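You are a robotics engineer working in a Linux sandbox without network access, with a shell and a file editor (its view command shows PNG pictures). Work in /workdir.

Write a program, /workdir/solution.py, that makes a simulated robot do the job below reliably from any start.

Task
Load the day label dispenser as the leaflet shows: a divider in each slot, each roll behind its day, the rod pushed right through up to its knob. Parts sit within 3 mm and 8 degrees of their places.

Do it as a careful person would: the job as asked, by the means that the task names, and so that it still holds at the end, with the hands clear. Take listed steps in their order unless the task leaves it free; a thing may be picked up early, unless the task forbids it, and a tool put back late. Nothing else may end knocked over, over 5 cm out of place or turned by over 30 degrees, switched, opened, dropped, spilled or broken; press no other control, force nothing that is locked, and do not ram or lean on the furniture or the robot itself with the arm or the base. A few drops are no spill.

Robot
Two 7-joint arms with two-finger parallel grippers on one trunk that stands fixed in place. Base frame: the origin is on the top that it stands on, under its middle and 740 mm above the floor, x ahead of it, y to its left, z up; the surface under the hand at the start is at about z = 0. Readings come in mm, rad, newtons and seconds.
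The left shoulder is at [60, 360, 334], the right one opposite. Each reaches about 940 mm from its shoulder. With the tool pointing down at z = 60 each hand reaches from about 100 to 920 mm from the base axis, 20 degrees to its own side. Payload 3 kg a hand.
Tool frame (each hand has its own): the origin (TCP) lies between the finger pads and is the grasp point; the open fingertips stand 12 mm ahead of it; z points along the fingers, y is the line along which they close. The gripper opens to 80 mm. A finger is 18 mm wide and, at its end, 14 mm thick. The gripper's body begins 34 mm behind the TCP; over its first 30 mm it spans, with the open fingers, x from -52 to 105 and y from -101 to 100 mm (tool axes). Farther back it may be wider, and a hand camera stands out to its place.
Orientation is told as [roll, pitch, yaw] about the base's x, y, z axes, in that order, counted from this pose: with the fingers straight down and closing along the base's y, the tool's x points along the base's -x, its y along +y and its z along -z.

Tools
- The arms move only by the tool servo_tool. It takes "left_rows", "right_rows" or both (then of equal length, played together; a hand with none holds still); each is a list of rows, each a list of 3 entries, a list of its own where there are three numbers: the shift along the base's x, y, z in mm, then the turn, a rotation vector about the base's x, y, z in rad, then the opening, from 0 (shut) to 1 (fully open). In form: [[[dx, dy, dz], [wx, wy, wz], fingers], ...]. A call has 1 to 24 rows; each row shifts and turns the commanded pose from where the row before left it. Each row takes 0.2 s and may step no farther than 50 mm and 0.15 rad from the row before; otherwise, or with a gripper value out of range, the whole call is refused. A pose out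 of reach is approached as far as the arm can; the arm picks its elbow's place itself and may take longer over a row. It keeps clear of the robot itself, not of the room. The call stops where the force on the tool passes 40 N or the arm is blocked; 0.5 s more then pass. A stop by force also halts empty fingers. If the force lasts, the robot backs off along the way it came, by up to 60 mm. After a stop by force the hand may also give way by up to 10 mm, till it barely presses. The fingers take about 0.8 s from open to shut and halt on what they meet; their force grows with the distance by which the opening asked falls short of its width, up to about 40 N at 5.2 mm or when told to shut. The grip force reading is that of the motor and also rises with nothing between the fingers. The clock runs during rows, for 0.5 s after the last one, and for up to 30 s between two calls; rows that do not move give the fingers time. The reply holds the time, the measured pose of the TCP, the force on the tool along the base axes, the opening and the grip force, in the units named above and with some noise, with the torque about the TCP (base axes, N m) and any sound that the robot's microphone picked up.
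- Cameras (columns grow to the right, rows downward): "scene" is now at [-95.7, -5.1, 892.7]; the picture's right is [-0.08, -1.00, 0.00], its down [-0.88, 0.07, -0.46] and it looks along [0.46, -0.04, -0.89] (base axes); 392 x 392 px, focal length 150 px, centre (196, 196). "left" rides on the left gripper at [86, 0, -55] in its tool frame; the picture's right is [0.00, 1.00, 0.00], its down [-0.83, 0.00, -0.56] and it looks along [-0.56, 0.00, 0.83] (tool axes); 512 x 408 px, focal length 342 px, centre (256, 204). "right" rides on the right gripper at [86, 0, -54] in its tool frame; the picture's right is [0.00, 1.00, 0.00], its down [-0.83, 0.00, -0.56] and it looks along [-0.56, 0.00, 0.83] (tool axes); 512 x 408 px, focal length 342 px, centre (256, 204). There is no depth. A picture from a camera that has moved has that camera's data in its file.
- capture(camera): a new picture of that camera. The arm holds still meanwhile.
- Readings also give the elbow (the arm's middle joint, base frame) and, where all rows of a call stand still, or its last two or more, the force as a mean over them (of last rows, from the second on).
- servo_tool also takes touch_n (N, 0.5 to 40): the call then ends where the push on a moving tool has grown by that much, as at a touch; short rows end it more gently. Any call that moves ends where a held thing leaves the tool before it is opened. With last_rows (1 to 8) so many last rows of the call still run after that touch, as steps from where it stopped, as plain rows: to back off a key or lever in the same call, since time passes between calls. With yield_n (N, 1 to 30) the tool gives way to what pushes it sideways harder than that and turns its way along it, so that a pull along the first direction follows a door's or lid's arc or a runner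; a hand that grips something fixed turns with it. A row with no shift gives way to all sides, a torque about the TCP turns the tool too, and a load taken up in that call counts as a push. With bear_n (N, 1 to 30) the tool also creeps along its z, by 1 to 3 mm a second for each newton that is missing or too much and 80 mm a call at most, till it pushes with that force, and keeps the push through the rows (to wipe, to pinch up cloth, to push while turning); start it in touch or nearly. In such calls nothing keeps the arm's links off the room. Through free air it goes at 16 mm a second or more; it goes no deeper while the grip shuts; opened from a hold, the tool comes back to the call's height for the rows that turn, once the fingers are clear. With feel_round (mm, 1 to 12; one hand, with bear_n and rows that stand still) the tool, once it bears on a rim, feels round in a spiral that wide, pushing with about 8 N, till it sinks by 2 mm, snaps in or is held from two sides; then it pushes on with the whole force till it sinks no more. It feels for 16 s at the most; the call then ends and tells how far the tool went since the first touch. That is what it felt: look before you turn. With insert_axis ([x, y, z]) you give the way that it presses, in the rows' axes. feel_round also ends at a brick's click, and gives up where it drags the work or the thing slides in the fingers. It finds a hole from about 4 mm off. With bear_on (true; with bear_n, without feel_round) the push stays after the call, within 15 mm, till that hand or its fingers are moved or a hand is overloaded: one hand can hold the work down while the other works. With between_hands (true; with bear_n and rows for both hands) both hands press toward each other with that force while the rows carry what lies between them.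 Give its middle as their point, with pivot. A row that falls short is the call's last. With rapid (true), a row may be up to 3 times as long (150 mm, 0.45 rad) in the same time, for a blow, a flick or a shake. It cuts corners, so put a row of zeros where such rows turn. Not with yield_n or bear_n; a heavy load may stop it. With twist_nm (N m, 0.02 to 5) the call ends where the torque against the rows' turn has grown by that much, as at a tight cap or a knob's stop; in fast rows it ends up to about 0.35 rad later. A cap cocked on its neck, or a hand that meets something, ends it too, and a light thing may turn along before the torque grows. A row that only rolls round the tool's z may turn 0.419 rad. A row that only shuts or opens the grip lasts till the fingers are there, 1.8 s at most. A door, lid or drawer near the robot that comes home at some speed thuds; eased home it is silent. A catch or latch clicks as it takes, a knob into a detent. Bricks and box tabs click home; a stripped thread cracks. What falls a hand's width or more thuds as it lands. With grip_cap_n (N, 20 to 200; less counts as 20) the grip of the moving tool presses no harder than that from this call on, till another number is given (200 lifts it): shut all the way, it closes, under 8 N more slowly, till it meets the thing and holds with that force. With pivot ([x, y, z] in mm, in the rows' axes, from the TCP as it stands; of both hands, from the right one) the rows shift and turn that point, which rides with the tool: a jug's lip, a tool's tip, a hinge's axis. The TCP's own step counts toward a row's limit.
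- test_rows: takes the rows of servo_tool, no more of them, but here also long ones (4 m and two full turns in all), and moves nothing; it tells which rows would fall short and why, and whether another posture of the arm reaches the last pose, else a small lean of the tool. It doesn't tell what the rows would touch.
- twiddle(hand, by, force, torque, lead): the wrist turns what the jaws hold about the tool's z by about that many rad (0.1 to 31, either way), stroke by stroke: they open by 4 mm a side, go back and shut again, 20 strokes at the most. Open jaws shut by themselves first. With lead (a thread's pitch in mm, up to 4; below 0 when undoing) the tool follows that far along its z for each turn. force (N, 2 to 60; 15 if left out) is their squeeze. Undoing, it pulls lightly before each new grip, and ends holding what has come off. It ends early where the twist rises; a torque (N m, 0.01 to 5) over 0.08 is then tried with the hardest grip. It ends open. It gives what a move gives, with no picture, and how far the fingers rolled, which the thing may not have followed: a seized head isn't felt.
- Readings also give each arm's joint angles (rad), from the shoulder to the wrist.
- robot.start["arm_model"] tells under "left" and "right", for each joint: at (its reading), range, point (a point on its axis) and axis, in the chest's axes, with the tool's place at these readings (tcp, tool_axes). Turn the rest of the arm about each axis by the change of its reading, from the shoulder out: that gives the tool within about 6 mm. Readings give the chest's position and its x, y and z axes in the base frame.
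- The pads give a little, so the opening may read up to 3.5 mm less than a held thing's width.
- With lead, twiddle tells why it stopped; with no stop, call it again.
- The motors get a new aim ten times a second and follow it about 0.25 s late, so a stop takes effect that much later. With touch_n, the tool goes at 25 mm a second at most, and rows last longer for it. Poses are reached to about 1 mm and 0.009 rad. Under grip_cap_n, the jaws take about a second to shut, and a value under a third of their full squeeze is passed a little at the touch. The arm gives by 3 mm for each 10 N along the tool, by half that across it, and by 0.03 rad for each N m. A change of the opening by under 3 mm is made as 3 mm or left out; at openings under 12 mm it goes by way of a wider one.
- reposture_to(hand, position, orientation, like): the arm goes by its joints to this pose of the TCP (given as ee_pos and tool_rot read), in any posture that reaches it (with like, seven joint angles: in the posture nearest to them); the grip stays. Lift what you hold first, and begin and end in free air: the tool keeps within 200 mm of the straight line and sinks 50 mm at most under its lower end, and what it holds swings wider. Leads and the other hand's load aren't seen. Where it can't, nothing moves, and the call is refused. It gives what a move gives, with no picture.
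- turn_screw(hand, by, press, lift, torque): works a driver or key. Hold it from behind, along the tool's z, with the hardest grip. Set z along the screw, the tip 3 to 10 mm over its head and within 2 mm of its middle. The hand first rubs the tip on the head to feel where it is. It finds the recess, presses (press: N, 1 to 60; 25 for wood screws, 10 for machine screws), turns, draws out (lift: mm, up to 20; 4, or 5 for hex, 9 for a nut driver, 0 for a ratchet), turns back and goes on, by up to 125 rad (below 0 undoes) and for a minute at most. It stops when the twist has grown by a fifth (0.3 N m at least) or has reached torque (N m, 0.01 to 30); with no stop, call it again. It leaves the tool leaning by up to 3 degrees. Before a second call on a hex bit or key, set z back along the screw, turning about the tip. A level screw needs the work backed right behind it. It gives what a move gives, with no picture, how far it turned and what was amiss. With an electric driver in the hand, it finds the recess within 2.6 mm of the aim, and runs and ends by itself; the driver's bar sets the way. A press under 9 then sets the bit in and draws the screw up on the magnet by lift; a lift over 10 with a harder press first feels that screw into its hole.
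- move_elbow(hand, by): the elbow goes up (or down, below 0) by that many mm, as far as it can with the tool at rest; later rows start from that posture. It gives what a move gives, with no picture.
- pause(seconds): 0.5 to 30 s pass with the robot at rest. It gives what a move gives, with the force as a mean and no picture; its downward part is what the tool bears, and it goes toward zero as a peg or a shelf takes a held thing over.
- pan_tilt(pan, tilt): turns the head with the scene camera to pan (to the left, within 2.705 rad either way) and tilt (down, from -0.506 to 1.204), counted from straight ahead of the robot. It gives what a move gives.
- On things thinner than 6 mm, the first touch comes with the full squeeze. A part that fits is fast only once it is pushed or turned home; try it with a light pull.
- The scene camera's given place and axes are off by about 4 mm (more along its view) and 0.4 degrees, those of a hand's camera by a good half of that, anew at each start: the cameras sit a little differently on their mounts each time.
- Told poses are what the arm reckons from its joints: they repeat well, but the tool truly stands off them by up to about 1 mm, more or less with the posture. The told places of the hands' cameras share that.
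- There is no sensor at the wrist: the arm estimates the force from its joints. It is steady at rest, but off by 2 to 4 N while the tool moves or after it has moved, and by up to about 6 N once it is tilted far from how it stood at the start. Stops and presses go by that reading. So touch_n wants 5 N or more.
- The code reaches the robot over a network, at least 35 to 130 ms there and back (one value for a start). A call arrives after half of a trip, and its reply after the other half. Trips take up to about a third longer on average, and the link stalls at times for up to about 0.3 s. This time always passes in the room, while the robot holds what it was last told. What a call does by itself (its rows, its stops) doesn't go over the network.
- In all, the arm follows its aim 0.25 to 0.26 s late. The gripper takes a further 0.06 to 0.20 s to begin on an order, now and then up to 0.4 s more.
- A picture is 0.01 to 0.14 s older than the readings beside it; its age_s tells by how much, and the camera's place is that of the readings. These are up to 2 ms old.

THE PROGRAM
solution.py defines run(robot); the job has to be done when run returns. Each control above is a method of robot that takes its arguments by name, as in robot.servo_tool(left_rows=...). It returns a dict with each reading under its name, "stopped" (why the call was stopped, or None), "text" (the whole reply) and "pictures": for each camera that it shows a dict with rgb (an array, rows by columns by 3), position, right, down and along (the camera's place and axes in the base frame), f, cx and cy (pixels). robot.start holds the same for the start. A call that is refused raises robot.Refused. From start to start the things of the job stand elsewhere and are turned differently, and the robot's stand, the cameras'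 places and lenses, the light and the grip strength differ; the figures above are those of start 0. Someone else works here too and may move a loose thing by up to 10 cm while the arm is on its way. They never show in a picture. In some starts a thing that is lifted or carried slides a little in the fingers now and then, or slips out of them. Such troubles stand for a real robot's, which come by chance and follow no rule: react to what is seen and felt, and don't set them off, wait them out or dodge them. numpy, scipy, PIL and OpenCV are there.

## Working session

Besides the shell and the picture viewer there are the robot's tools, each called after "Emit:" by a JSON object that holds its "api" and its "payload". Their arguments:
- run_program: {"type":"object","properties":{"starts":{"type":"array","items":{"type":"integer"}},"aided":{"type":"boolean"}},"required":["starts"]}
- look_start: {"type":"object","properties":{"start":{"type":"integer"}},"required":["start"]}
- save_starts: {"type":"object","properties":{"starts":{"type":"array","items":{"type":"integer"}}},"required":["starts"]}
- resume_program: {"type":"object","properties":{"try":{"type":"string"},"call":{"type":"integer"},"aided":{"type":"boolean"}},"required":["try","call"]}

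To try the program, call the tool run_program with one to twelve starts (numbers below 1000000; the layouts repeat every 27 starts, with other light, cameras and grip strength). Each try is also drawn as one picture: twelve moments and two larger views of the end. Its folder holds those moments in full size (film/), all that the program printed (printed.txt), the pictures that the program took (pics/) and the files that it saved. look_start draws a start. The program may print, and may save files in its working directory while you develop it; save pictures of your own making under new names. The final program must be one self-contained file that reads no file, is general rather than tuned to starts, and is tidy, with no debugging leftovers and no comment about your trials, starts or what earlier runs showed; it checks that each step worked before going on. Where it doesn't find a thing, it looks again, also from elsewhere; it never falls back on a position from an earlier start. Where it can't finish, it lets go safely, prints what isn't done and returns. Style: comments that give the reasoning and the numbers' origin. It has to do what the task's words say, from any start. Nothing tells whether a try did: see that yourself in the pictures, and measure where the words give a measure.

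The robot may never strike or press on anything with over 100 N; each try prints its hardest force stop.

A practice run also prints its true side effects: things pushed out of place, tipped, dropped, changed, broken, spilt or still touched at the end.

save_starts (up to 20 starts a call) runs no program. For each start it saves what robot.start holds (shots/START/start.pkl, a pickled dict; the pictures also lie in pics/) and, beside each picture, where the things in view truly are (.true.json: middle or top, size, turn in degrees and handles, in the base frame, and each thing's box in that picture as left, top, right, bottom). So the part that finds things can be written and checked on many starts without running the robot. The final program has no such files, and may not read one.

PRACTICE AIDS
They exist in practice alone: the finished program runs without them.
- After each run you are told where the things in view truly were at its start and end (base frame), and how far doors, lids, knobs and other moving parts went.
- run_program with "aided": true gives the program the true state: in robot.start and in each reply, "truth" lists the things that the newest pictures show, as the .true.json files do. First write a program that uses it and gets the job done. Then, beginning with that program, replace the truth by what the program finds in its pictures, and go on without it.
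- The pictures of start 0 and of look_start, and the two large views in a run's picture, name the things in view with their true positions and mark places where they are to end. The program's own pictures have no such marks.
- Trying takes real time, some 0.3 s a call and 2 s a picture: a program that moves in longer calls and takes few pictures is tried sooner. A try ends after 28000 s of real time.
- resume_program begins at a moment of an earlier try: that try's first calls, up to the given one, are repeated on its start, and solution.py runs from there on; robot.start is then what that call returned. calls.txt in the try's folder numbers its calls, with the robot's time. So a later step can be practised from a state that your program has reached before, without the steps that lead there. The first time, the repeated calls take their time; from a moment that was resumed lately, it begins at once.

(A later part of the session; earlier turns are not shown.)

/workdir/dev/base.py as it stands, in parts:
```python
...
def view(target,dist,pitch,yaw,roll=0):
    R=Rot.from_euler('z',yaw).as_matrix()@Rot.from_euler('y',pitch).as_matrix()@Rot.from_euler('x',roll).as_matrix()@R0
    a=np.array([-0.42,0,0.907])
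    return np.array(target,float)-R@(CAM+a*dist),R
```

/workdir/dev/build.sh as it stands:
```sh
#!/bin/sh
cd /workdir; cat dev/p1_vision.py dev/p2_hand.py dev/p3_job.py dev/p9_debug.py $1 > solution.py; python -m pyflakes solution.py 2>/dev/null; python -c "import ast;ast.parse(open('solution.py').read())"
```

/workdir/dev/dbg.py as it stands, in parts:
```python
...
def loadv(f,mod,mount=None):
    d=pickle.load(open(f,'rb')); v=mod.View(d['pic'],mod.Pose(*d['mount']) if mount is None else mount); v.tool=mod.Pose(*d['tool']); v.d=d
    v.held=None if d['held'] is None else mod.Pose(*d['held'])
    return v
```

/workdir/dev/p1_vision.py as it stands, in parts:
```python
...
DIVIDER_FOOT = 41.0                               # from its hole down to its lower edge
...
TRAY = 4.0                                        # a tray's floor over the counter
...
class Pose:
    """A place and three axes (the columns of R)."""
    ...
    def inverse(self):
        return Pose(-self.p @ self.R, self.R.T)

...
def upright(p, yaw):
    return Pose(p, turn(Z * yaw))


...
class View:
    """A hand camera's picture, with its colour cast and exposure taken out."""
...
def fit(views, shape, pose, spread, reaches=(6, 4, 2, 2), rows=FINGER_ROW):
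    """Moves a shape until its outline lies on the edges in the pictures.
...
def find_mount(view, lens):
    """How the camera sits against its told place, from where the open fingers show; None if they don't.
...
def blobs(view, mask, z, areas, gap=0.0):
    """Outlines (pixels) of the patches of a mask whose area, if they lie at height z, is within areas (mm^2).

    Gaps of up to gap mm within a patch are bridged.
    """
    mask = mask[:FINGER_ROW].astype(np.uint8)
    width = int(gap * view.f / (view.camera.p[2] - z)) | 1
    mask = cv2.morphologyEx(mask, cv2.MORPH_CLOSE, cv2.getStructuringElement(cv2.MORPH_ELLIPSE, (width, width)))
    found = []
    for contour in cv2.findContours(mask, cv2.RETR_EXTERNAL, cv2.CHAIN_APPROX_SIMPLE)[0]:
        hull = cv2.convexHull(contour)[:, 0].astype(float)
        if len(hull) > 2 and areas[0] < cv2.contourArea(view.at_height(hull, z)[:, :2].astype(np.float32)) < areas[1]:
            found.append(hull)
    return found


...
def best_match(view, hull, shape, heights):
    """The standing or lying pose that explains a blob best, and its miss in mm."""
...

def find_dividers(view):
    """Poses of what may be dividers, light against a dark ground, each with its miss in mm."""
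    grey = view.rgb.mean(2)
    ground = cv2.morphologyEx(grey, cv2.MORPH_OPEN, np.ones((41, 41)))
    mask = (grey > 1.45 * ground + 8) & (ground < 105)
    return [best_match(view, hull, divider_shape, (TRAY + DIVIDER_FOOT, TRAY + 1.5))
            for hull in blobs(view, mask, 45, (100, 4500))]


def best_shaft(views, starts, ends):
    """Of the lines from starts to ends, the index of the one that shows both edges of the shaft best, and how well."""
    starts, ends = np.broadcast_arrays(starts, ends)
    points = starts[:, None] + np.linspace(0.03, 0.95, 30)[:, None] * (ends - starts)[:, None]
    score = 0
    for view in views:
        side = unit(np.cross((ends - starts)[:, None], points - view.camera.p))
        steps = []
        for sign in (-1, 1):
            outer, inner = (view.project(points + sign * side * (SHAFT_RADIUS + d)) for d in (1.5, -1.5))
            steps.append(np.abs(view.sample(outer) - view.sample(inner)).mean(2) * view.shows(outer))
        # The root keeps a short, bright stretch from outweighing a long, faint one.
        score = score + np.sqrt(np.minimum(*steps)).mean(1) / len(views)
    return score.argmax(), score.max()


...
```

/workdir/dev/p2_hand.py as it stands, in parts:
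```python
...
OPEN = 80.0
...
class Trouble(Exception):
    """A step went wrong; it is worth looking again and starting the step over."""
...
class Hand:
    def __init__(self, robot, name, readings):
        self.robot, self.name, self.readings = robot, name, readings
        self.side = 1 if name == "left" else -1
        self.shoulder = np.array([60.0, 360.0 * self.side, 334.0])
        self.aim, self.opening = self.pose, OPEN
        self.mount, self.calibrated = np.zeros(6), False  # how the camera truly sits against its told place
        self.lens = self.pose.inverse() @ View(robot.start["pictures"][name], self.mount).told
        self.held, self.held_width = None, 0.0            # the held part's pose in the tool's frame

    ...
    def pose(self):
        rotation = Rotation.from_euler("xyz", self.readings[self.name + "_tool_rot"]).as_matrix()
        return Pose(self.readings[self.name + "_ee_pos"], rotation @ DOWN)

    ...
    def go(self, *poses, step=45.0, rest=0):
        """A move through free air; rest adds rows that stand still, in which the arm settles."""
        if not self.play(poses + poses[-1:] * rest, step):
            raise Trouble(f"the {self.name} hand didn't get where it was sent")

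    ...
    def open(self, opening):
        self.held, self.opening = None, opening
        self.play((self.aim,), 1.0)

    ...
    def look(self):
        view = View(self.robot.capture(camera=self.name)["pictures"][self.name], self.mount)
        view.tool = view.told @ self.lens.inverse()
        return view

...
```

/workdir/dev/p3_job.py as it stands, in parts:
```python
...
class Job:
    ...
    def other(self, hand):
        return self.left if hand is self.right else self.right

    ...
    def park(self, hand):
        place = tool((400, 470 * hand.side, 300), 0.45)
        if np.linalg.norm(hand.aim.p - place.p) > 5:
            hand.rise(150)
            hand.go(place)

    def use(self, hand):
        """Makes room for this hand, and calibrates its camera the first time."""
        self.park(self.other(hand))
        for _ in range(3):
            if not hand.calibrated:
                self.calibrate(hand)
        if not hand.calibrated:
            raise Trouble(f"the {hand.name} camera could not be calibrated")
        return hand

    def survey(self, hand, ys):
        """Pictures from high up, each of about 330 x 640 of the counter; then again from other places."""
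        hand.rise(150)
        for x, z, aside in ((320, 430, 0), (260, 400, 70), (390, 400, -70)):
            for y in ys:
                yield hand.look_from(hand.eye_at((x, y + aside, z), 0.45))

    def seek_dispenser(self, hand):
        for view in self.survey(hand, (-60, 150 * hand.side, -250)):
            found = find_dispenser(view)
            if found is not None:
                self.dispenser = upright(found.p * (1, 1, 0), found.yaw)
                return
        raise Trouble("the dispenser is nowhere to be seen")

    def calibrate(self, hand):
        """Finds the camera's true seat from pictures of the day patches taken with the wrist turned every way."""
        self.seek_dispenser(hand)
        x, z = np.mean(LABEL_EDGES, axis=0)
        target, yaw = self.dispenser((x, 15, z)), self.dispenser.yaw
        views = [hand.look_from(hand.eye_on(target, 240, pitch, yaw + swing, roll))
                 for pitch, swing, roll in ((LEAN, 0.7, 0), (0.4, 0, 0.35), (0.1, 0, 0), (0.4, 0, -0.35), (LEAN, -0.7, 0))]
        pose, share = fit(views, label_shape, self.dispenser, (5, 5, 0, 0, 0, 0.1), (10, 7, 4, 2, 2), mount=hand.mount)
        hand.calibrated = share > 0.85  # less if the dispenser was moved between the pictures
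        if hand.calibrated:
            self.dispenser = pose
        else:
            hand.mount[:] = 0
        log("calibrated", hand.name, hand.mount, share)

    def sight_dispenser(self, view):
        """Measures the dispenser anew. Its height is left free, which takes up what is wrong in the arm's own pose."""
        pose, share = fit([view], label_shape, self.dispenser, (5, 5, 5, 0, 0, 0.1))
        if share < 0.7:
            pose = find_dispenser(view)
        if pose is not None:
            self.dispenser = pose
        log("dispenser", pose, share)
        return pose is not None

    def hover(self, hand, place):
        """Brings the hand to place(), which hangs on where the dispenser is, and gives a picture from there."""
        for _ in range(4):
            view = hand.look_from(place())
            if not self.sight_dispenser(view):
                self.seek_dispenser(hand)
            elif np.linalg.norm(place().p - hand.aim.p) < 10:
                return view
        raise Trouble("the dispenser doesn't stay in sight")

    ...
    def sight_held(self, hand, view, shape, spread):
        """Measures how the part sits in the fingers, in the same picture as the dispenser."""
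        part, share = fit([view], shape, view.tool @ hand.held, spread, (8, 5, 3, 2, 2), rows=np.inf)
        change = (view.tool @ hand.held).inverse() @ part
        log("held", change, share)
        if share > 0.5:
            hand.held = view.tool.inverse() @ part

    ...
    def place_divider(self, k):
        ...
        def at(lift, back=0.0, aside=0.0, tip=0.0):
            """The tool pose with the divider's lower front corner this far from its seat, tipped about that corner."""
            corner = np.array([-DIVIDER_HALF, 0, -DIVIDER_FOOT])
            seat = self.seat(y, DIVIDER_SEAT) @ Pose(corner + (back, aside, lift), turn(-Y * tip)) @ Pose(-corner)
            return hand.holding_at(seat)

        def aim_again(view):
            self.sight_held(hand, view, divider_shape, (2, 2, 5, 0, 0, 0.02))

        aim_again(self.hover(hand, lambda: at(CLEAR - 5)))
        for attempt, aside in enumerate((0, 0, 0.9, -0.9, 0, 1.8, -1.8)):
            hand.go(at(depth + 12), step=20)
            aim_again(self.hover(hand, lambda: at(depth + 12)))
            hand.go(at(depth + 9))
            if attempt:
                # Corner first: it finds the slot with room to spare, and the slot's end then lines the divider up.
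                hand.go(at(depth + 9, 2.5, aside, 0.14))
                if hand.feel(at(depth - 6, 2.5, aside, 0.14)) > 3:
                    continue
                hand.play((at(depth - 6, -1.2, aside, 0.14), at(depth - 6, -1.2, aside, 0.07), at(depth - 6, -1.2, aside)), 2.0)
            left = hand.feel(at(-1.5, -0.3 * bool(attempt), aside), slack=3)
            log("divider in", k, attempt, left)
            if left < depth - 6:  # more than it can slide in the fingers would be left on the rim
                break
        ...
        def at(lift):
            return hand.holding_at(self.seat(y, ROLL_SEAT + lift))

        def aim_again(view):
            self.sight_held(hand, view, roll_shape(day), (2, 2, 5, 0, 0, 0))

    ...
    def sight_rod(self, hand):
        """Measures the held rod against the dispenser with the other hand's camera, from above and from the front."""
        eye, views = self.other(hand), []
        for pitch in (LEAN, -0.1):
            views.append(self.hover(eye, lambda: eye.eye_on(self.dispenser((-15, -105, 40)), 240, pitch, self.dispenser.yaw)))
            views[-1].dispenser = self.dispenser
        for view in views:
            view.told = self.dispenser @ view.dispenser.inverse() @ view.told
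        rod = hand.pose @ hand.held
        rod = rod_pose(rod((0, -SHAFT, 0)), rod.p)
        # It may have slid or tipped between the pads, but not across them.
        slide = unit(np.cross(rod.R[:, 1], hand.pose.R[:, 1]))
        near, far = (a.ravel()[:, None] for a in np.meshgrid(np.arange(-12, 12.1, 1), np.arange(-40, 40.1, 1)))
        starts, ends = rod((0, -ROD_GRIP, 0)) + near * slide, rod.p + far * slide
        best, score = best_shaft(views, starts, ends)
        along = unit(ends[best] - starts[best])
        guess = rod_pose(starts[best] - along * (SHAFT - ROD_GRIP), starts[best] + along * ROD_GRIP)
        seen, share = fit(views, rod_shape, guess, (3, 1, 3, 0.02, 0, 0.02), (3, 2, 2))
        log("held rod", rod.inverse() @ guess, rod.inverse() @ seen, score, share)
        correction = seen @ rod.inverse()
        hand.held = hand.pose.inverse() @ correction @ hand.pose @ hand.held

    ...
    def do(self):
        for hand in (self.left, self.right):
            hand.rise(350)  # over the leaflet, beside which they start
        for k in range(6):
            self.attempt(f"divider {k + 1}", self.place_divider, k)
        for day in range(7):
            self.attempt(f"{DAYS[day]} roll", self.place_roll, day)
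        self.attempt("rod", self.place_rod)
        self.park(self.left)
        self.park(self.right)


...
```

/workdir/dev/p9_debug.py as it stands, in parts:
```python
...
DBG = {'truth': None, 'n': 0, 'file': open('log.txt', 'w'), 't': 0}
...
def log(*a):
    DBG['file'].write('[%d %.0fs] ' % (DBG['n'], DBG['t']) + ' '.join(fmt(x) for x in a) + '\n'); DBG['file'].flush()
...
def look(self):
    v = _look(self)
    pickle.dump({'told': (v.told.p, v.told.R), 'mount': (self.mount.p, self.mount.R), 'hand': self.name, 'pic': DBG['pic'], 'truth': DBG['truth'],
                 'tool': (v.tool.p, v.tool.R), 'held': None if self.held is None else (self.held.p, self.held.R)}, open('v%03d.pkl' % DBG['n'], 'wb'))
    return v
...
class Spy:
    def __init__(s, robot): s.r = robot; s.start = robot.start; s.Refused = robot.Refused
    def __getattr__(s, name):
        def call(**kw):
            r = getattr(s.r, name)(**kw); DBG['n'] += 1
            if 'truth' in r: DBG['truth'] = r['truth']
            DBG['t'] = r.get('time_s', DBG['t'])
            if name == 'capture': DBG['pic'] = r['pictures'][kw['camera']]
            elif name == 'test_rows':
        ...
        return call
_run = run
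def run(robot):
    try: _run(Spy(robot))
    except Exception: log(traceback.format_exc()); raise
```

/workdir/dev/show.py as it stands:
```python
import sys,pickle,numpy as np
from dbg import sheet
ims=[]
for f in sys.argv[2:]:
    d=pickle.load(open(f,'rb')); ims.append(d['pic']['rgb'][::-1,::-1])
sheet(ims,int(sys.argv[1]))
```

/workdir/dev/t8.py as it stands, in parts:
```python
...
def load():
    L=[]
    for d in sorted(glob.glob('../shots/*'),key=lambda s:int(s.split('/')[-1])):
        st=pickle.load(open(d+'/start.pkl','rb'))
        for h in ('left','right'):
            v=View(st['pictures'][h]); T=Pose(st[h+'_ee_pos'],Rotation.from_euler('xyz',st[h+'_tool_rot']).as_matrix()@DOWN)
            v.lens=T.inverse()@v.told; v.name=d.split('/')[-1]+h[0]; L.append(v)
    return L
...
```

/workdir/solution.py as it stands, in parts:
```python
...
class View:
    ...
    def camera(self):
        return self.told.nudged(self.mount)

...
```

```bash
cd /workdir/dev; python - <<'E'
s=open('p1_vision.py').read()
s=s.replace('''    for contour in cv2.findContours(mask, cv2.RETR_EXTERNAL, cv2.CHAIN_APPROX_SIMPLE)[0]:
        hull = cv2.convexHull(contour)[:, 0].astype(float)
''','''    for contour in cv2.findContours(mask, cv2.RETR_LIST, cv2.CHAIN_APPROX_SIMPLE)[0]:
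        if cv2.contourArea(contour, oriented=True) > 0:  # a hole's outline runs the other way round
            continue
        hull = cv2.convexHull(contour)[:, 0].astype(float)
''')
old=s[s.index('def find_dividers('):s.index('def best_shaft(')]
new='''def find_dividers(view):
    """Poses of what may be dividers, light against a dark ground, each with its miss in mm."""
    grey = view.rgb.mean(2)
    return [best_match(view, hull, divider_shape, (TRAY + DIVIDER_FOOT, TRAY + 1.5))
            for level in (85, 110, 140)  # their tray shows at 40 to 75, their shaded side at 100 or more
            for hull in blobs(view, grey > level, 45, (100, 4500))]


'''
s=s.replace(old,new)
open('p1_vision.py','w').write(s)
E
cat > t11.py <<'E'
from t8 import *
from dbg import loadv
import time
np.set_printoptions(suppress=True,precision=1,linewidth=200)
L=load(); m=find_mount(L[3],L[3].lens)
for n in (17,19,39,41,61,63,107,109,111,131,133,135,137,139,141):
    v=loadv('../runs/011_start1/v%03d.pkl'%n,V,m); t=time.time(); F=find_dividers(v)
    T=[np.array(t['centre']) for t in v.d['truth'] if t['name']=='roll divider']
    print(n,v.camera.p,'%.1fs'%(time.time()-t),len(F),' '.join('%s%.2f'%('' if min(np.linalg.norm(p.p[:2]-q[:2]) for q in T)<3 else '!%d,%d:'%tuple(p.p[:2]),mi) for p,mi in F if mi<1.5), 'tray',np.percentile(v.rgb.mean(2),[10,25]))
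E
python t11.py; ls ../runs/008_start2/*.pkl | head -30
```

```text
17 [ 317.8 -346.8  426. ] 1.5s 39 0.51 0.76 0.53 !228,-292:0.31 !229,-344:0.37 !228,-394:0.48 0.62 0.34 0.36 !228,-292:1.06 0.33 !228,-394:0.31 !228,-344:0.87 !228,-395:1.44 tray [52.1 64.2]
19 [ 344.2 -396.7  221.5] 0.8s 19 0.47 0.55 0.87 0.20 1.18 0.15 tray [45.4 62.3]
39 [ 316.3 -345.   425.6] 1.4s 35 0.45 0.59 !229,-293:0.24 0.28 !228,-395:0.39 0.67 0.21 !229,-293:0.43 0.79 !228,-396:0.51 tray [51.9 65.3]
41 [ 342.6 -345.7  220.9] 0.5s 14 0.37 0.36 0.14 0.86 0.39 1.28 tray [39.7 56. ]
61 [ 316.7 -344.4  425.6] 1.2s 30 0.44 !229,-294:0.28 0.26 0.59 0.56 !229,-294:0.56 0.58 0.47 1.10 1.47 !228,-345:1.35 tray [51.8 64.9]
63 [ 226.5 -393.9  220.1] 0.3s 9 0.39 0.53 0.10 0.87 0.44 1.17 tray [45.6 59.2]
107 [317.8 -84.2 425.4] 1.0s 27 0.93 !228,-298:1.12 !347,-33:1.20 0.61 0.73 tray [47.4 69.7]
109 [ 257.4 -274.7  395.4] 1.3s 33 0.27 0.41 0.48 0.17 tray [47.1 57.8]
111 [ 343.8 -298.3  219.8] 0.1s 4 0.15 0.29 1.27 tray [40.4 51. ]
131 [ 317.3 -344.   426. ] 1.1s 25 !229,-294:0.25 !229,-294:0.60 tray [53.9 63.1]
133 [317.4 -84.2 425.7] 1.1s 27 0.53 0.51 !228,-298:0.53 !341,-66:0.71 0.77 tray [45.1 66.2]
135 [ 258.  -274.5  396.4] 1.3s 32 0.36 0.32 1.32 tray [48.3 57.7]
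137 [258.  -14.4 396.1] 1.3s 32 1.37 tray [48.9 89.7]
139 [ 388.1 -415.3  396. ] 0.4s 10  tray [59.9 72.8]
141 [ 387.7 -154.5  396.1] 1.0s 23 !329,-131:1.09 tray [48.5 62.4]
../runs/008_start2/dv0.pkl
../runs/008_start2/dv1.pkl
../runs/008_start2/dv2.pkl
../runs/008_start2/dv3.pkl
../runs/008_start2/dv4.pkl
../runs/008_start2/dv5.pkl
../runs/008_start2/end.pkl
../runs/008_start2/ov.pkl
../runs/008_start2/ovl.pkl
../runs/008_start2/rl0.pkl
../runs/008_start2/rl1.pkl
../runs/008_start2/rl2.pkl
../runs/008_start2/rl3.pkl
../runs/008_start2/rl4.pkl
../runs/008_start2/rl5.pkl
../runs/008_start2/rl6.pkl
../runs/008_start2/rod0.pkl
../runs/008_start2/rod1.pkl
../runs/008_start2/rod2.pkl
../runs/008_start2/rod3.pkl
../runs/008_start2/rod4.pkl
../runs/008_start2/rod5.pkl
../runs/008_start2/rod6.pkl
../runs/008_start2/rod7.pkl
```

```bash
cd /workdir; grep -n -i -E "slip|left the|thud|slid" runs/00[4-9]*/printed.txt runs/00[4-9]*/calls.txt runs/010*/printed.txt | cut -c1-260 | head -40; head -5 runs/011_start1/calls.txt | cut -c1-300
```

```text
runs/008_start10/printed.txt:106:   ! left ['stopped in row 4 (left hand): the held thing left the tool; '] [0.7, -1.3, 1.8]
runs/008_start3/printed.txt:125:   ! left ['stopped in row 3 (left hand): the held thing left the tool; '] [1.4, 1.5, -1.9]
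runs/008_start3/printed.txt:139:   ! right ['stopped in row 7 (right hand): the held thing left the tool;'] [-1.3, 0.3, 0.2]
1 0.9 s servo_tool
2 1.7 s servo_tool
3 4.8 s servo_tool
4 7.0 s servo_tool
5 7.0 s capture
```

```bash
cd /workdir; sed -n 98,112p runs/008_start10/printed.txt | cut -c1-220; echo; sed -n 118,145p runs/008_start3/printed.txt | cut -c1-220; sed -n 40,126p dev/aided.py
```

```text
    c3 divider rel [  0.  -0. -22.] yaw -85.0 tilt 0 w 2.9 g 23.8 t 129.6
[2.2, 2.9, 0.2]
   ! right ['stopped in row 6 (right hand): the force on the tool changed'] [0.1, 1.4, 0.3]
   short right [ 0.6  0.1 -1.3]
    in2 divider rel [  1.  -0. -21.] yaw -85.0 tilt 0 w 2.9 g 23.8 t 131.7
   placed [-0.   0.4 -0. ] 0
monday [357.0, 198.0, 31.0]
    shut monday rel [-12.   0. -21.] yaw -90.0 tilt 0 w 25.8 g 24.2 t 143.2
   ! left ['stopped in row 4 (left hand): the held thing left the tool; '] [0.7, -1.3, 1.8]
   short left [ 0.1  0.1 32.4]
    up monday rel [-11.   2. -89.] yaw -90.0 tilt 28 w 0.0 g 18.7 t 144.5
    over monday rel [  33.  191. -119.] yaw -90.0 tilt 28 w 0.0 g 19.0 t 146.9
LOST {'name': 'monday label roll', 'centre': [357.0, 200.0, 31.0], 'size': [26.0, 53.0, 53.0], 'yaw': -90.0, 'tilt': 28, 'foot_top_z': [-5.0, 67.0]}
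{'name': 'monday label roll', 'centre': [357.0, 200.0, 31.0], 'size': [26.0, 53.0, 53.0], 'yaw': -90.0, 'tilt': 28, 'foot_top_z': [-5.0, 67.0]}
tuesday [232.0, 186.0, 31.0]

    up friday rel [-13.  -1. -22.] yaw -89.0 tilt 0 w 25.8 g 45.2 t 209.9
    over friday rel [ -3.  -1. -25.] yaw -72.0 tilt 23 w 25.8 g 45.2 t 212.4
    in friday rel [ -4.  -1. -25.] yaw -72.0 tilt 23 w 25.8 g 45.0 t 215.9
   placed [ 0.2 -0.5  0. ] -72.0
saturday [357.0, 260.0, 31.0]
    shut saturday rel [-14.   0. -22.] yaw -90.0 tilt 0 w 25.8 g 45.3 t 225.6
    up saturday rel [-14.   0. -22.] yaw -90.0 tilt 0 w 25.8 g 45.2 t 227.2
   ! left ['stopped in row 3 (left hand): the held thing left the tool; '] [1.4, 1.5, -1.9]
   short left [ -12.6 -291.8   -2.7]
    over saturday rel [ -10.   88. -122.] yaw -88.0 tilt 5 w 0.0 g 34.7 t 228.4
LOST {'name': 'saturday label roll', 'centre': [355.0, 230.0, 31.0], 'size': [26.0, 53.0, 53.0], 'yaw': -88.0, 'tilt': 5, 'foot_top_z': [2.0, 60.0]}
{'name': 'saturday label roll', 'centre': [355.0, 230.0, 31.0], 'size': [26.0, 53.0, 53.0], 'yaw': -88.0, 'tilt': 5, 'foot_top_z': [2.0, 60.0]}
sunday [232.0, 128.0, 31.0]
    shut sunday rel [-12.  -0. -21.] yaw -90.0 tilt 0 w 25.8 g 45.3 t 238.0
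    up sunday rel [-12.  -0. -21.] yaw -90.0 tilt 0 w 25.8 g 44.0 t 239.6
    over sunday rel [ -4.  -1. -24.] yaw -72.0 tilt 23 w 25.8 g 44.6 t 241.8
    in sunday rel [ -3.  -1. -24.] yaw -72.0 tilt 23 w 25.8 g 45.1 t 245.4
   placed [ 2.  -0.2  0. ] -72.0
{'name': 'dispenser rod', 'centre': [327.0, -470.0, 18.0], 'size': [282.0, 24.0, 24.0], 'yaw': 180.0, 'tilt': 0, 'foot_top_z': [6.0, 30.0]}
    shut rod rel [25. -0.  1.] yaw 180.0 tilt 0 w 8.7 g 45.3 t 256.8
    up rod rel [25.  0.  1.] yaw 180.0 tilt 0 w 8.7 g 44.6 t 258.3
   ! right ['stopped in row 7 (right hand): the held thing left the tool;'] [-1.3, 0.3, 0.2]
   short right [ 0.5 -0.5  0.3]
    over rod rel [ -6.  29. -78.] yaw -123.0 tilt 22 w 0.0 g 34.9 t 262.5
    front rod rel [  -4.   20. -106.] yaw -123.0 tilt 22 w 0.0 g 34.4 t 263.6
    started rod rel [   7.  -14. -106.] yaw -123.0 tilt 22 w 0.0 g 34.8 t 265.8
    half rod rel [  46. -136. -107.] yaw -123.0 tilt 22 w 0.0 g 34.6 t 272.4
{'name': 'dispenser rod', 'centre': [422.0, -354.0, 17.0], 'size': [282.0, 24.0, 24.0], 'yaw': -123.0, 'tilt': 22, 'foot_top_z': [1.0, 32.0]}
        else: print('   ',tag,name,'unseen')
        return t
    def disp(s):
        t=s.get('label dispenser')
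        if t:
            if s.known.get('d')!=(t['centre'],t['yaw']): print('DISP',t['centre'],t['yaw'])
            s.known['d']=(t['centre'],t['yaw'])
        c,y=s.known['d']; th=np.radians(y+90); Rd=Rot.from_euler('z',th).as_matrix()
        return np.array([c[0],c[1],0])+Rd@[8.9,0,0],Rd,th
def run(robot):
    b=Bot(robot)
    b.disp()
    b.move('left',b.pos('left')+[0,100,80]); b.move('left',[420,330,280],rot([0,0.4,0]))
    h='right'
    b.move(h,b.pos(h)*[1,1,0]+[0,-60,360]); b.move(h,[400,-345,270],rot([0,0.55,0]),16); b.cap(h,'ov')
    dv=sorted([t['centre'] for t in b.T if t['name']=='roll divider'],key=lambda c:(-round(c[0]/50),-c[1]))
    for k,c in enumerate(dv):
        print('divider',k,c)
        b.move(h,[c[0]+10,c[1],125],rot([0,0.55,0]),16); b.cap(h)
        t=b.get('divider',np.array(c)); 
        if t['centre']!=c: print('MOVED',c,t)
        c=np.array(t['centre']);R=rot([0,0.55,np.radians(t['yaw']+90)])
        b.move(h,c+[0,0,70],R); b.move(h,c+[0,0,21],R,step=15); b.move(h,op=0); b.rel(h,'divider','shut')
        b.move(h,c+[0,0,45],step=8); b.rel(h,'divider','out')
        b.move(h,c+[0,0,115]); b.rel(h,'divider','up')
        O,Rd,th=b.disp(); R=rot([0,0.55,th]); S=O+Rd@[0,82.5-33*k,37]
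        b.move(h,S+[0,0,115],R); b.cap(h,'dv%d'%k); t=b.rel(h,'divider','over')
        if b.last[h+'_gripper_width']<1: print('LOST',t); b.move(h,op=16); b.move(h,[380,-250,280],rot([0,0.5,0])); b.cap(h,'lostd%d'%k); print([t for t in b.T if 'roll divider' in t['name']]); continue
        O,Rd,th=b.disp(); R=rot([0,0.55,th]); S=O+Rd@[0,82.5-33*k,37]
        off=b.pos(h)-t['centre']; off[:2]*=(abs(off[:2])>1.2)
        b.move(h,S+off+[0,0,32],R,step=20); b.rel(h,'divider','low')
        b.move(h,S+off+[0,0,-1],R,step=4,touch_n=10); t=b.rel(h,'divider','in')
        if t['centre'][2]>50:
            off=b.pos(h)-S-[0,0,t['centre'][2]-37]; off[:2]*=(abs(off[:2])>1.2)
            C=Rd@[-33,0,-32]   # front lower corner from the centre
            def pose(dx,z,a):
                Q=Rot.from_rotvec(-Rd[:,1]*a).as_matrix()
                return S+C+Rd@[dx,0,z-5]+Q@(off-C),Q@R
            b.move(h,*pose(2.5,34,0.14)); b.move(h,*pose(2.5,26,0.14),step=3); b.rel(h,'divider','c1'); print(b.last[h+'_force'])
            b.move(h,*pose(-1.2,26,0.14),step=2);b.rel(h,'divider','c2'); print(b.last[h+'_force'])
            b.move(h,*pose(-1.5,26,0.07));b.move(h,*pose(-1.5,26,0.0));b.rel(h,'divider','c3'); print(b.last[h+'_force'])
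            b.move(h,*pose(-0.5,4,0.0),step=4,touch_n=10); b.rel(h,'divider','in2'); O,Rd,th=b.disp();S=O+Rd@[0,82.5-33*k,37]
        b.move(h,op=16); b.move(h,S+[0,0,100]); t=b.get('divider',S); print('   placed',np.round(Rd.T@(t['centre']-S),1),t['tilt'])
    b.move(h,[420,-380,250],rot([0,0.5,0]))
    h='left'
    b.move(h,[390,220,250],rot([0,0.5,0]),42); b.cap(h,'ovl')
    for k,day in enumerate(DAYS):
        b.move(h,[370,220,220],rot([0,0.5,0]),42); b.cap(h)
        c=b.get(day)['centre']; print(day,c)
        b.move(h,np.array(c)+[25,0,110],rot([0,0.5,0])); b.cap(h); t=b.get(day)
        if t['centre']!=c: print('MOVED',c,t)
        c=np.array(t['centre']);R=rot([0,0.5,np.radians(t['yaw']+90)]); G=c-24*R[:,2]
        b.move(h,G+[0,0,45],R); b.move(h,G,R,step=15); b.move(h,op=0); b.rel(h,day,'shut')
        b.move(h,G+[0,0,100],step=25); b.rel(h,day,'up')
        O,Rd,th=b.disp(); R=rot([0,0.1,th]); S=O+Rd@[0,99-33*k,45]
        b.move(h,S+[0,0,105],R); b.cap(h,'rl%d'%k); t=b.rel(h,day,'over')
        if b.last[h+'_gripper_width']<10: print('LOST',t); b.move(h,op=42); b.move(h,[380,100,280],rot([0,0.5,0])); b.cap(h,'lostr%d'%k); print(b.get(day)); continue
        O,Rd,th=b.disp(); R=rot([0,0.1,th]); S=O+Rd@[0,99-33*k,45]
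        off=Rd.T@(b.pos(h)-t['centre']); off[1]=0; off[2]=0; S=S+Rd@off
        b.move(h,S+[0,0,85],R,step=20)
        b.move(h,S+[0,0,41],R,step=6,touch_n=8); b.rel(h,day,'in')
        b.move(h,op=36); b.move(h,S+[0,0,105]); t=b.get(day); print('   placed',np.round(Rd.T@(t['centre']-S+Rd@off),1),t['yaw'])
    b.move(h,[400,250,250],rot([0,0.3,0]))
    h='right'
    b.move(h,[400,-450,250],rot([0,0.55,0]),30); b.cap(h,'rod0'); t=b.get('rod'); print(t)
    yaw=np.radians(t['yaw']); tip=-np.array([np.cos(yaw),np.sin(yaw),0]); c=np.array(t['centre'],float)
    a=np.arctan2(tip[1],tip[0]); 
    if a>2.8: a-=2*np.pi
    G=c-tip*24; G[2]=max(G[2],17.5); R=rot([0,0,a])
    b.move(h,G+[0,0,100],rot([0,0,a/2]));b.move(h,G+[0,0,80],R); b.cap(h,'rod1'); b.move(h,G,R,step=15); b.move(h,op=0); b.rel(h,'rod','shut')
    b.move(h,G+[0,0,70],step=20); b.cap(h,'rod2'); b.rel(h,'rod','up')
    O,Rd,th=b.disp(); R=rot([0,0,th+np.pi/2]); ax=Rd[:,1]; H=O+Rd@[0,-121,45.5]
    b.move(h,H-ax*190+[0,0,50],rot([0,0,(a+th+np.pi/2)/2]))
    b.move(h,H-ax*190+[0,0,50],R); t=b.rel(h,'rod','over')
    dz=b.pos(h)[2]-t['centre'][2]
    b.move(h,H-ax*180+[0,0,dz],R,step=20); b.cap(h,'rod3'); b.rel(h,'rod','front')
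    b.move(h,H-ax*145+[0,0,dz],R,step=5,touch_n=8); b.cap(h,'rod4');b.rel(h,'rod','started'); b.disp()
    b.move(h,H-ax*16+[0,0,dz],R,step=5,touch_n=8); b.cap(h,'rod5');b.rel(h,'rod','half'); b.disp()
    b.move(h,op=36); print(b.get('rod'))
    b.move(h,H-ax*16+[0,0,45]); b.move(h,H-ax*160+[0,0,45],op=0); b.cap(h,'rod6'); b.move(h,H-ax*160+[0,0,3],step=20)
    for s in (80,42,35,31):
        b.move(h,H-ax*s+[0,0,3],step=5,touch_n=10); t=b.get('rod'); O,Rd,th=b.disp(); print(s,np.round(Rd.T@(t['centre']-O),1),t['yaw'],t['tilt'],b.last[h+'_force'])
    b.move(h,b.pos(h)-ax*20);b.move(h,b.pos(h)+[0,0,100],op=80); b.cap(h,'rod7')
    b.move(h,O+[30,0,180],rot([0,0.4,th])); b.cap(h,'end')
    O,Rd,th=b.disp()
    for t in b.T:
        if 'roll' in t['name'] and 'tray' not in t['name'] or 'rod' in t['name']: print(t['name'],np.round(Rd.T@(t['centre']-O),1),t['yaw'],t['tilt'])
```

```bash
cd /workdir/dev; python - <<'E'
s=open('p2_hand.py').read()
s=s.replace('''        self.mount, self.calibrated = np.zeros(6), False  # how the camera truly sits against its told place
        self.lens = self.pose.inverse() @ View(robot.start["pictures"][name], self.mount).told
''','''        view = View(robot.start["pictures"][name])
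        self.lens = self.pose.inverse() @ view.told
        self.mount = find_mount(view, self.lens)
''')
s=s.replace('''["pictures"][self.name], self.mount)''','''["pictures"][self.name], self.mount or Pose())''')
open('p2_hand.py','w').write(s)
s=open('p3_job.py').read()
old=s[s.index('    def use(self'):s.index('    def survey(')]
s=s.replace(old,'''    def use(self, hand):
        """Makes room for this hand. If its fingers didn't show well at the start, it calibrates its camera now."""
        self.park(self.other(hand))
        if hand.mount is None:
            hand.open(OPEN)
            mounts = (find_mount(view, hand.lens) for view in self.survey(hand, (0, 200 * hand.side)))
            hand.mount = next(filter(None, mounts), None)
        if hand.mount is None:
            raise Trouble(f"the {hand.name} camera could not be calibrated")
        return hand

''')
old=s[s.index('    def calibrate(self'):s.index('    def sight_dispenser(')]
s=s.replace(old,'')
s=s.replace('''        part, share = fit([view], shape, view.tool @ hand.held, spread, (8, 5, 3, 2, 2), rows=np.inf)''','''        part, share = fit([view], shape, view.tool @ hand.held, spread, (8, 5, 3, 2, 2), rows=np.inf)''')
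s=s.replace("(2, 2, 5, 0, 0, 0.02))","(2, 2, 0, 0, 0, 0.02))")
s=s.replace('''            hand.go(at(depth + 12), step=20)
            aim_again(self.hover(hand, lambda: at(depth + 12)))
            hand.go(at(depth + 9))
            if attempt:
''','''            hand.go(at(depth + 15), step=20)
            if attempt:
                aim_again(self.hover(hand, lambda: at(depth + 15)))
''')
s=s.replace("view.told = self.dispenser @ view.dispenser.inverse() @ view.told","view.camera = self.dispenser @ view.dispenser.inverse() @ view.camera")
s=s.replace('''        for k in range(6):
            self.attempt''','''        self.seek_dispenser(self.use(self.right))
        for k in range(6):
            self.attempt''')
s=s.replace('''        for _ in range(4):
            try:
                step''','''        if name in SKIP:
            return
        for _ in range(4):
            try:
                step''')
open('p3_job.py','w').write(s)
s=open('p9_debug.py').read()
s=s.replace("'mount': (self.mount.p, self.mount.R)","'mount': ((self.mount or Pose()).p, (self.mount or Pose()).R)")
s=s.replace('''    def __init__(s, robot): s.r = robot; s.start = robot.start; s.Refused = robot.Refused
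''','''    def __init__(s, robot):
        s.r = robot; s.start = dict(robot.start); s.Refused = robot.Refused
        s.start['pictures'] = dict(s.start.get('pictures') or {})
        for h in ('left', 'right'):
            if h not in s.start['pictures']: s.start['pictures'][h] = s.capture(camera=h)['pictures'][h]
        if 'left_ee_pos' not in s.start: s.start.update(s.pause(seconds=0.5))
''')
s=s.replace("_run = run\n",'''SKIP = ()
def report():
    T = DBG['truth'] or []
    D = [t for t in T if t['name'] == 'day label dispenser']
    if not D: return
    P = upright(np.array(D[0]['centre']) * (1, 1, 0), np.radians(D[0]['yaw'] + 90)) @ Pose((8.9, 0, 0))
    for t in T:
        if 'tray' not in t['name'] and 'leaflet' not in t['name']: log('  TRUE', t['name'], P.inverse()(t['centre']), t['yaw'] - D[0]['yaw'], t['tilt'])
_run = run
''')
s=s.replace("    except Exception: log(traceback.format_exc()); raise","    except Exception: log(traceback.format_exc()); raise\n    finally: report()")
open('p9_debug.py','w').write(s)
E
./build.sh
```

```text
(no output)
```

Emit:
{"api": "run_program", "payload": {"starts": [1,6], "aided": true}}

```text
start 1: the program ran to its end; ended at 197 s after 163 calls; force stops 0; side effects: none; picture: runs/012_start1/film.png
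truly, at the start (base frame, mm): day label dispenser middle [333.0, -83.0, 33.0], turned -99.0 degrees; monday label roll middle [357.0, 198.0, 31.0], turned -90.0 degrees; tuesday label roll middle [232.0, 186.0, 31.0], turned -90.0 degrees; wednesday label roll middle [232.0, 302.0, 31.0], turned -90.0 degrees; thursday label roll middle [357.0, 136.0, 31.0], turned -90.0 degrees; friday label roll middle [232.0, 244.0, 31.0], turned -90.0 degrees; saturday label roll middle [357.0, 260.0, 31.0], turned -90.0 degrees; sunday label roll middle [232.0, 128.0, 31.0], turned -90.0 degrees; roll divider middle [232.0, -295.0, 36.0], turned -90.0 degrees; roll divider middle [232.0, -345.0, 36.0], turned -90.0 degrees; roll divider middle [232.0, -395.0, 36.0], turned -90.0 degrees; roll divider middle [347.0, -295.0, 36.0], turned -90.0 degrees; roll divider middle [347.0, -345.0, 36.0], turned -90.0 degrees; roll divider middle [347.0, -395.0, 36.0], turned -90.0 degrees; dispenser rod middle [327.0, -470.0, 18.0], turned -180.0 degrees; day label leaflet middle [597.0, -90.0, 133.0], turned -90.0 degrees
truly, at the end (base frame, mm): day label dispenser middle [333.0, -83.0, 33.0], turned -99.0 degrees; monday label roll middle [359.0, 12.0, 45.0], turned -99.0 degrees; tuesday label roll middle [232.0, 186.0, 31.0], turned -90.0 degrees; wednesday label roll middle [232.0, 302.0, 31.0], turned -90.0 degrees; thursday label roll middle [357.0, 136.0, 31.0], turned -90.0 degrees; friday label roll middle [232.0, 244.0, 31.0], turned -90.0 degrees; saturday label roll middle [357.0, 260.0, 31.0], turned -90.0 degrees; sunday label roll middle [232.0, 128.0, 31.0], turned -90.0 degrees; roll divider middle [338.0, -101.0, 37.0], turned -99.0 degrees; roll divider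 middle [332.0, -133.0, 37.0], turned -99.0 degrees; roll divider middle [327.0, -166.0, 37.0], turned -99.0 degrees; roll divider middle [354.0, -3.0, 37.0], turned -99.0 degrees; roll divider middle [349.0, -36.0, 37.0], turned -99.0 degrees; roll divider middle [343.0, -68.0, 37.0], turned -99.0 degrees; dispenser rod middle [327.0, -469.0, 18.0], turned 180.0 degrees; day label leaflet middle [597.0, -90.0, 133.0], turned -90.0 degrees
Tuesday roll: the Tuesday roll is nowhere to be seen
Not done: the Tuesday roll is nowhere to be seen ['Tuesday roll', 'Wednesday roll', 'Thursday roll', 'Friday roll', 'Saturday roll', 'Sunday roll', 'rod']

start 6: the program ran to its end; ended at 185 s after 144 calls; force stops 0; side effects: none; picture: runs/012_start6/film.png
truly, at the start (base frame, mm): day label dispenser middle [291.0, -86.0, 33.0], turned -105.0 degrees; monday label roll middle [357.0, 198.0, 31.0], turned -90.0 degrees; tuesday label roll middle [232.0, 186.0, 31.0], turned -90.0 degrees; wednesday label roll middle [232.0, 302.0, 31.0], turned -90.0 degrees; thursday label roll middle [357.0, 136.0, 31.0], turned -90.0 degrees; friday label roll middle [232.0, 244.0, 31.0], turned -90.0 degrees; saturday label roll middle [357.0, 260.0, 31.0], turned -90.0 degrees; sunday label roll middle [232.0, 128.0, 31.0], turned -90.0 degrees; roll divider middle [232.0, -345.0, 36.0], turned -90.0 degrees; dispenser rod middle [327.0, -470.0, 18.0], turned -180.0 degrees; day label leaflet middle [598.0, -75.0, 133.0], turned -90.0 degrees; black divider tray middle [327.0, -395.0, 10.0], turned -90.0 degrees; white roll tray middle [327.0, 215.0, 6.0], turned -90.0 degrees
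truly, at the end (base frame, mm): day label dispenser middle [291.0, -86.0, 33.0], turned -105.0 degrees; monday label roll middle [327.0, 6.0, 45.0], turned -106.0 degrees; tuesday label roll middle [232.0, 186.0, 31.0], turned -90.0 degrees; wednesday label roll middle [232.0, 302.0, 31.0], turned -90.0 degrees; thursday label roll middle [357.0, 136.0, 31.0], turned -90.0 degrees; friday label roll middle [232.0, 244.0, 31.0], turned -90.0 degrees; saturday label roll middle [357.0, 260.0, 31.0], turned -90.0 degrees; sunday label roll middle [232.0, 128.0, 31.0], turned -90.0 degrees; roll divider middle [295.0, -105.0, 37.0], turned -105.0 degrees; roll divider middle [286.0, -136.0, 37.0], turned -105.0 degrees; roll divider middle [277.0, -168.0, 37.0], turned -105.0 degrees; roll divider middle [321.0, -9.0, 37.0], turned -105.0 degrees; roll divider middle [312.0, -41.0, 37.0], turned -105.0 degrees; roll divider middle [304.0, -73.0, 37.0], turned -105.0 degrees; dispenser rod middle [327.0, -470.0, 18.0], turned -180.0 degrees; day label leaflet middle [598.0, -75.0, 133.0], turned -90.0 degrees
Tuesday roll: the Tuesday roll is nowhere to be seen
Not done: the Tuesday roll is nowhere to be seen ['Tuesday roll', 'Wednesday roll', 'Thursday roll', 'Friday roll', 'Saturday roll', 'Sunday roll', 'rod']
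```

```bash
cd /workdir; grep -v '  !' runs/012_start6/log.txt | cut -c1-150 | tail -42; cd dev; python show.py 3 $(ls ../runs/012_start6/v*.pkl | tail -11 | head -6)
```

```text
[54 74s] divider in 2 0 2.07
[58 77s] dispenser <[299.23 -88.9   -1.16] [  0.     0.   -15.45]> 1.00
[58 77s] divider seat 2 <[0.04 0.   1.79] [0. 0. 0.]> 0.65
[63 83s] take <[ 231.69 -295.03   45.  ] [ 0.    0.   -0.22]> 1.00
[70 92s] dispenser <[299.24 -88.78  -0.62] [  0.     0.   -15.41]> 1.00
[70 92s] held <[ 0.45 -0.42  0.  ] [ 0.    0.   -0.35]> 0.95
[72 96s] divider in 3 0 2.13
[76 100s] dispenser <[299.33 -88.67  -1.12] [  0.     0.   -15.43]> 1.00
[76 100s] divider seat 3 <[-0.1   0.    1.81] [0. 0. 0.]> 0.61
[81 106s] take <[ 231.67 -345.14   45.  ] [ 0.    0.   -0.17]> 1.00
[88 116s] dispenser <[299.7  -88.95  -0.88] [  0.     0.   -15.38]> 1.00
[88 116s] held <[ 0.74 -0.07 -0.  ] [ 0.   -0.   -0.29]> 0.94
[90 120s] divider in 4 0 2.51
[94 124s] dispenser <[299.27 -88.86  -0.26] [  0.     0.   -15.44]> 1.00
[94 124s] divider seat 4 <[-0.21 -0.    0.68] [0. 0. 0.]> 0.61
[99 130s] take <[ 231.73 -395.     45.  ] [ 0.    0.   -0.16]> 1.00
[106 139s] dispenser <[299.72 -88.61  -0.96] [  0.     0.   -15.38]> 1.00
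[106 139s] held <[0.5  0.73 0.  ] [-0.   0.   0.3]> 0.94
[108 143s] divider in 5 0 2.46
[112 146s] dispenser <[299.37 -88.87  -0.59] [  0.     0.   -15.43]> 1.00
[112 146s] divider seat 5 <[-0.33  0.    1.51] [0. 0. 0.]> 0.63
[118 154s] take <[358.32 197.87  30.5 ] [0.   0.   0.16]> 0.83
[125 163s] dispenser <[301.06 -89.25  -0.51] [  0.     0.   -15.07]> 1.00
[125 163s] held <[-2.07 -0.03  2.27] [0. 0. 0.]> 0.81
[127 166s] roll in 0 0.63
[131 170s] dispenser <[301.1  -89.32  -0.6 ] [  0.     0.   -15.06]> 1.00
[131 170s] roll seat 0 <[ 2.51 -0.72  0.  ] [ 0.    0.   -0.28]> 0.82
[144 185s]   TRUE day label dispenser [-8.9 -0.  33. ] 0.00 0
[144 185s]   TRUE monday label roll [ 2.062  98.1827 45.    ] -1.00 0
[144 185s]   TRUE tuesday label roll [-136.2884  247.4615   31.    ] 15.00 0
[144 185s]   TRUE wednesday label roll [-166.3114  359.5089   31.    ] 15.00 0
[144 185s]   TRUE thursday label roll [ -2.6067 231.5176  31.    ] 15.00 0
[144 185s]   TRUE friday label roll [-151.2999  303.4852   31.    ] 15.00 0
[144 185s]   TRUE saturday label roll [-34.7003 351.2924  31.    ] 15.00 0
[144 185s]   TRUE sunday label roll [-121.2769  191.4378   31.    ] 15.00 0
[144 185s]   TRUE roll divider [ -0.1187 -17.3173  37.    ] 0.00 0
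[144 185s]   TRUE roll divider [ -0.7887 -49.5904  37.    ] 0.00 0
[144 185s]   TRUE roll divider [ -1.1998 -82.8294  37.    ] 0.00 0
[144 185s]   TRUE roll divider [ 0.1487 82.1409 37.    ] 0.00 0
[144 185s]   TRUE roll divider [-0.2624 48.9019 37.    ] 0.00 0
[144 185s]   TRUE roll divider [ 0.2924 15.9217 37.    ] 0.00 0
[144 185s]   TRUE dispenser rod [ 125.2598 -361.598    18.    ] -75.00 0
```

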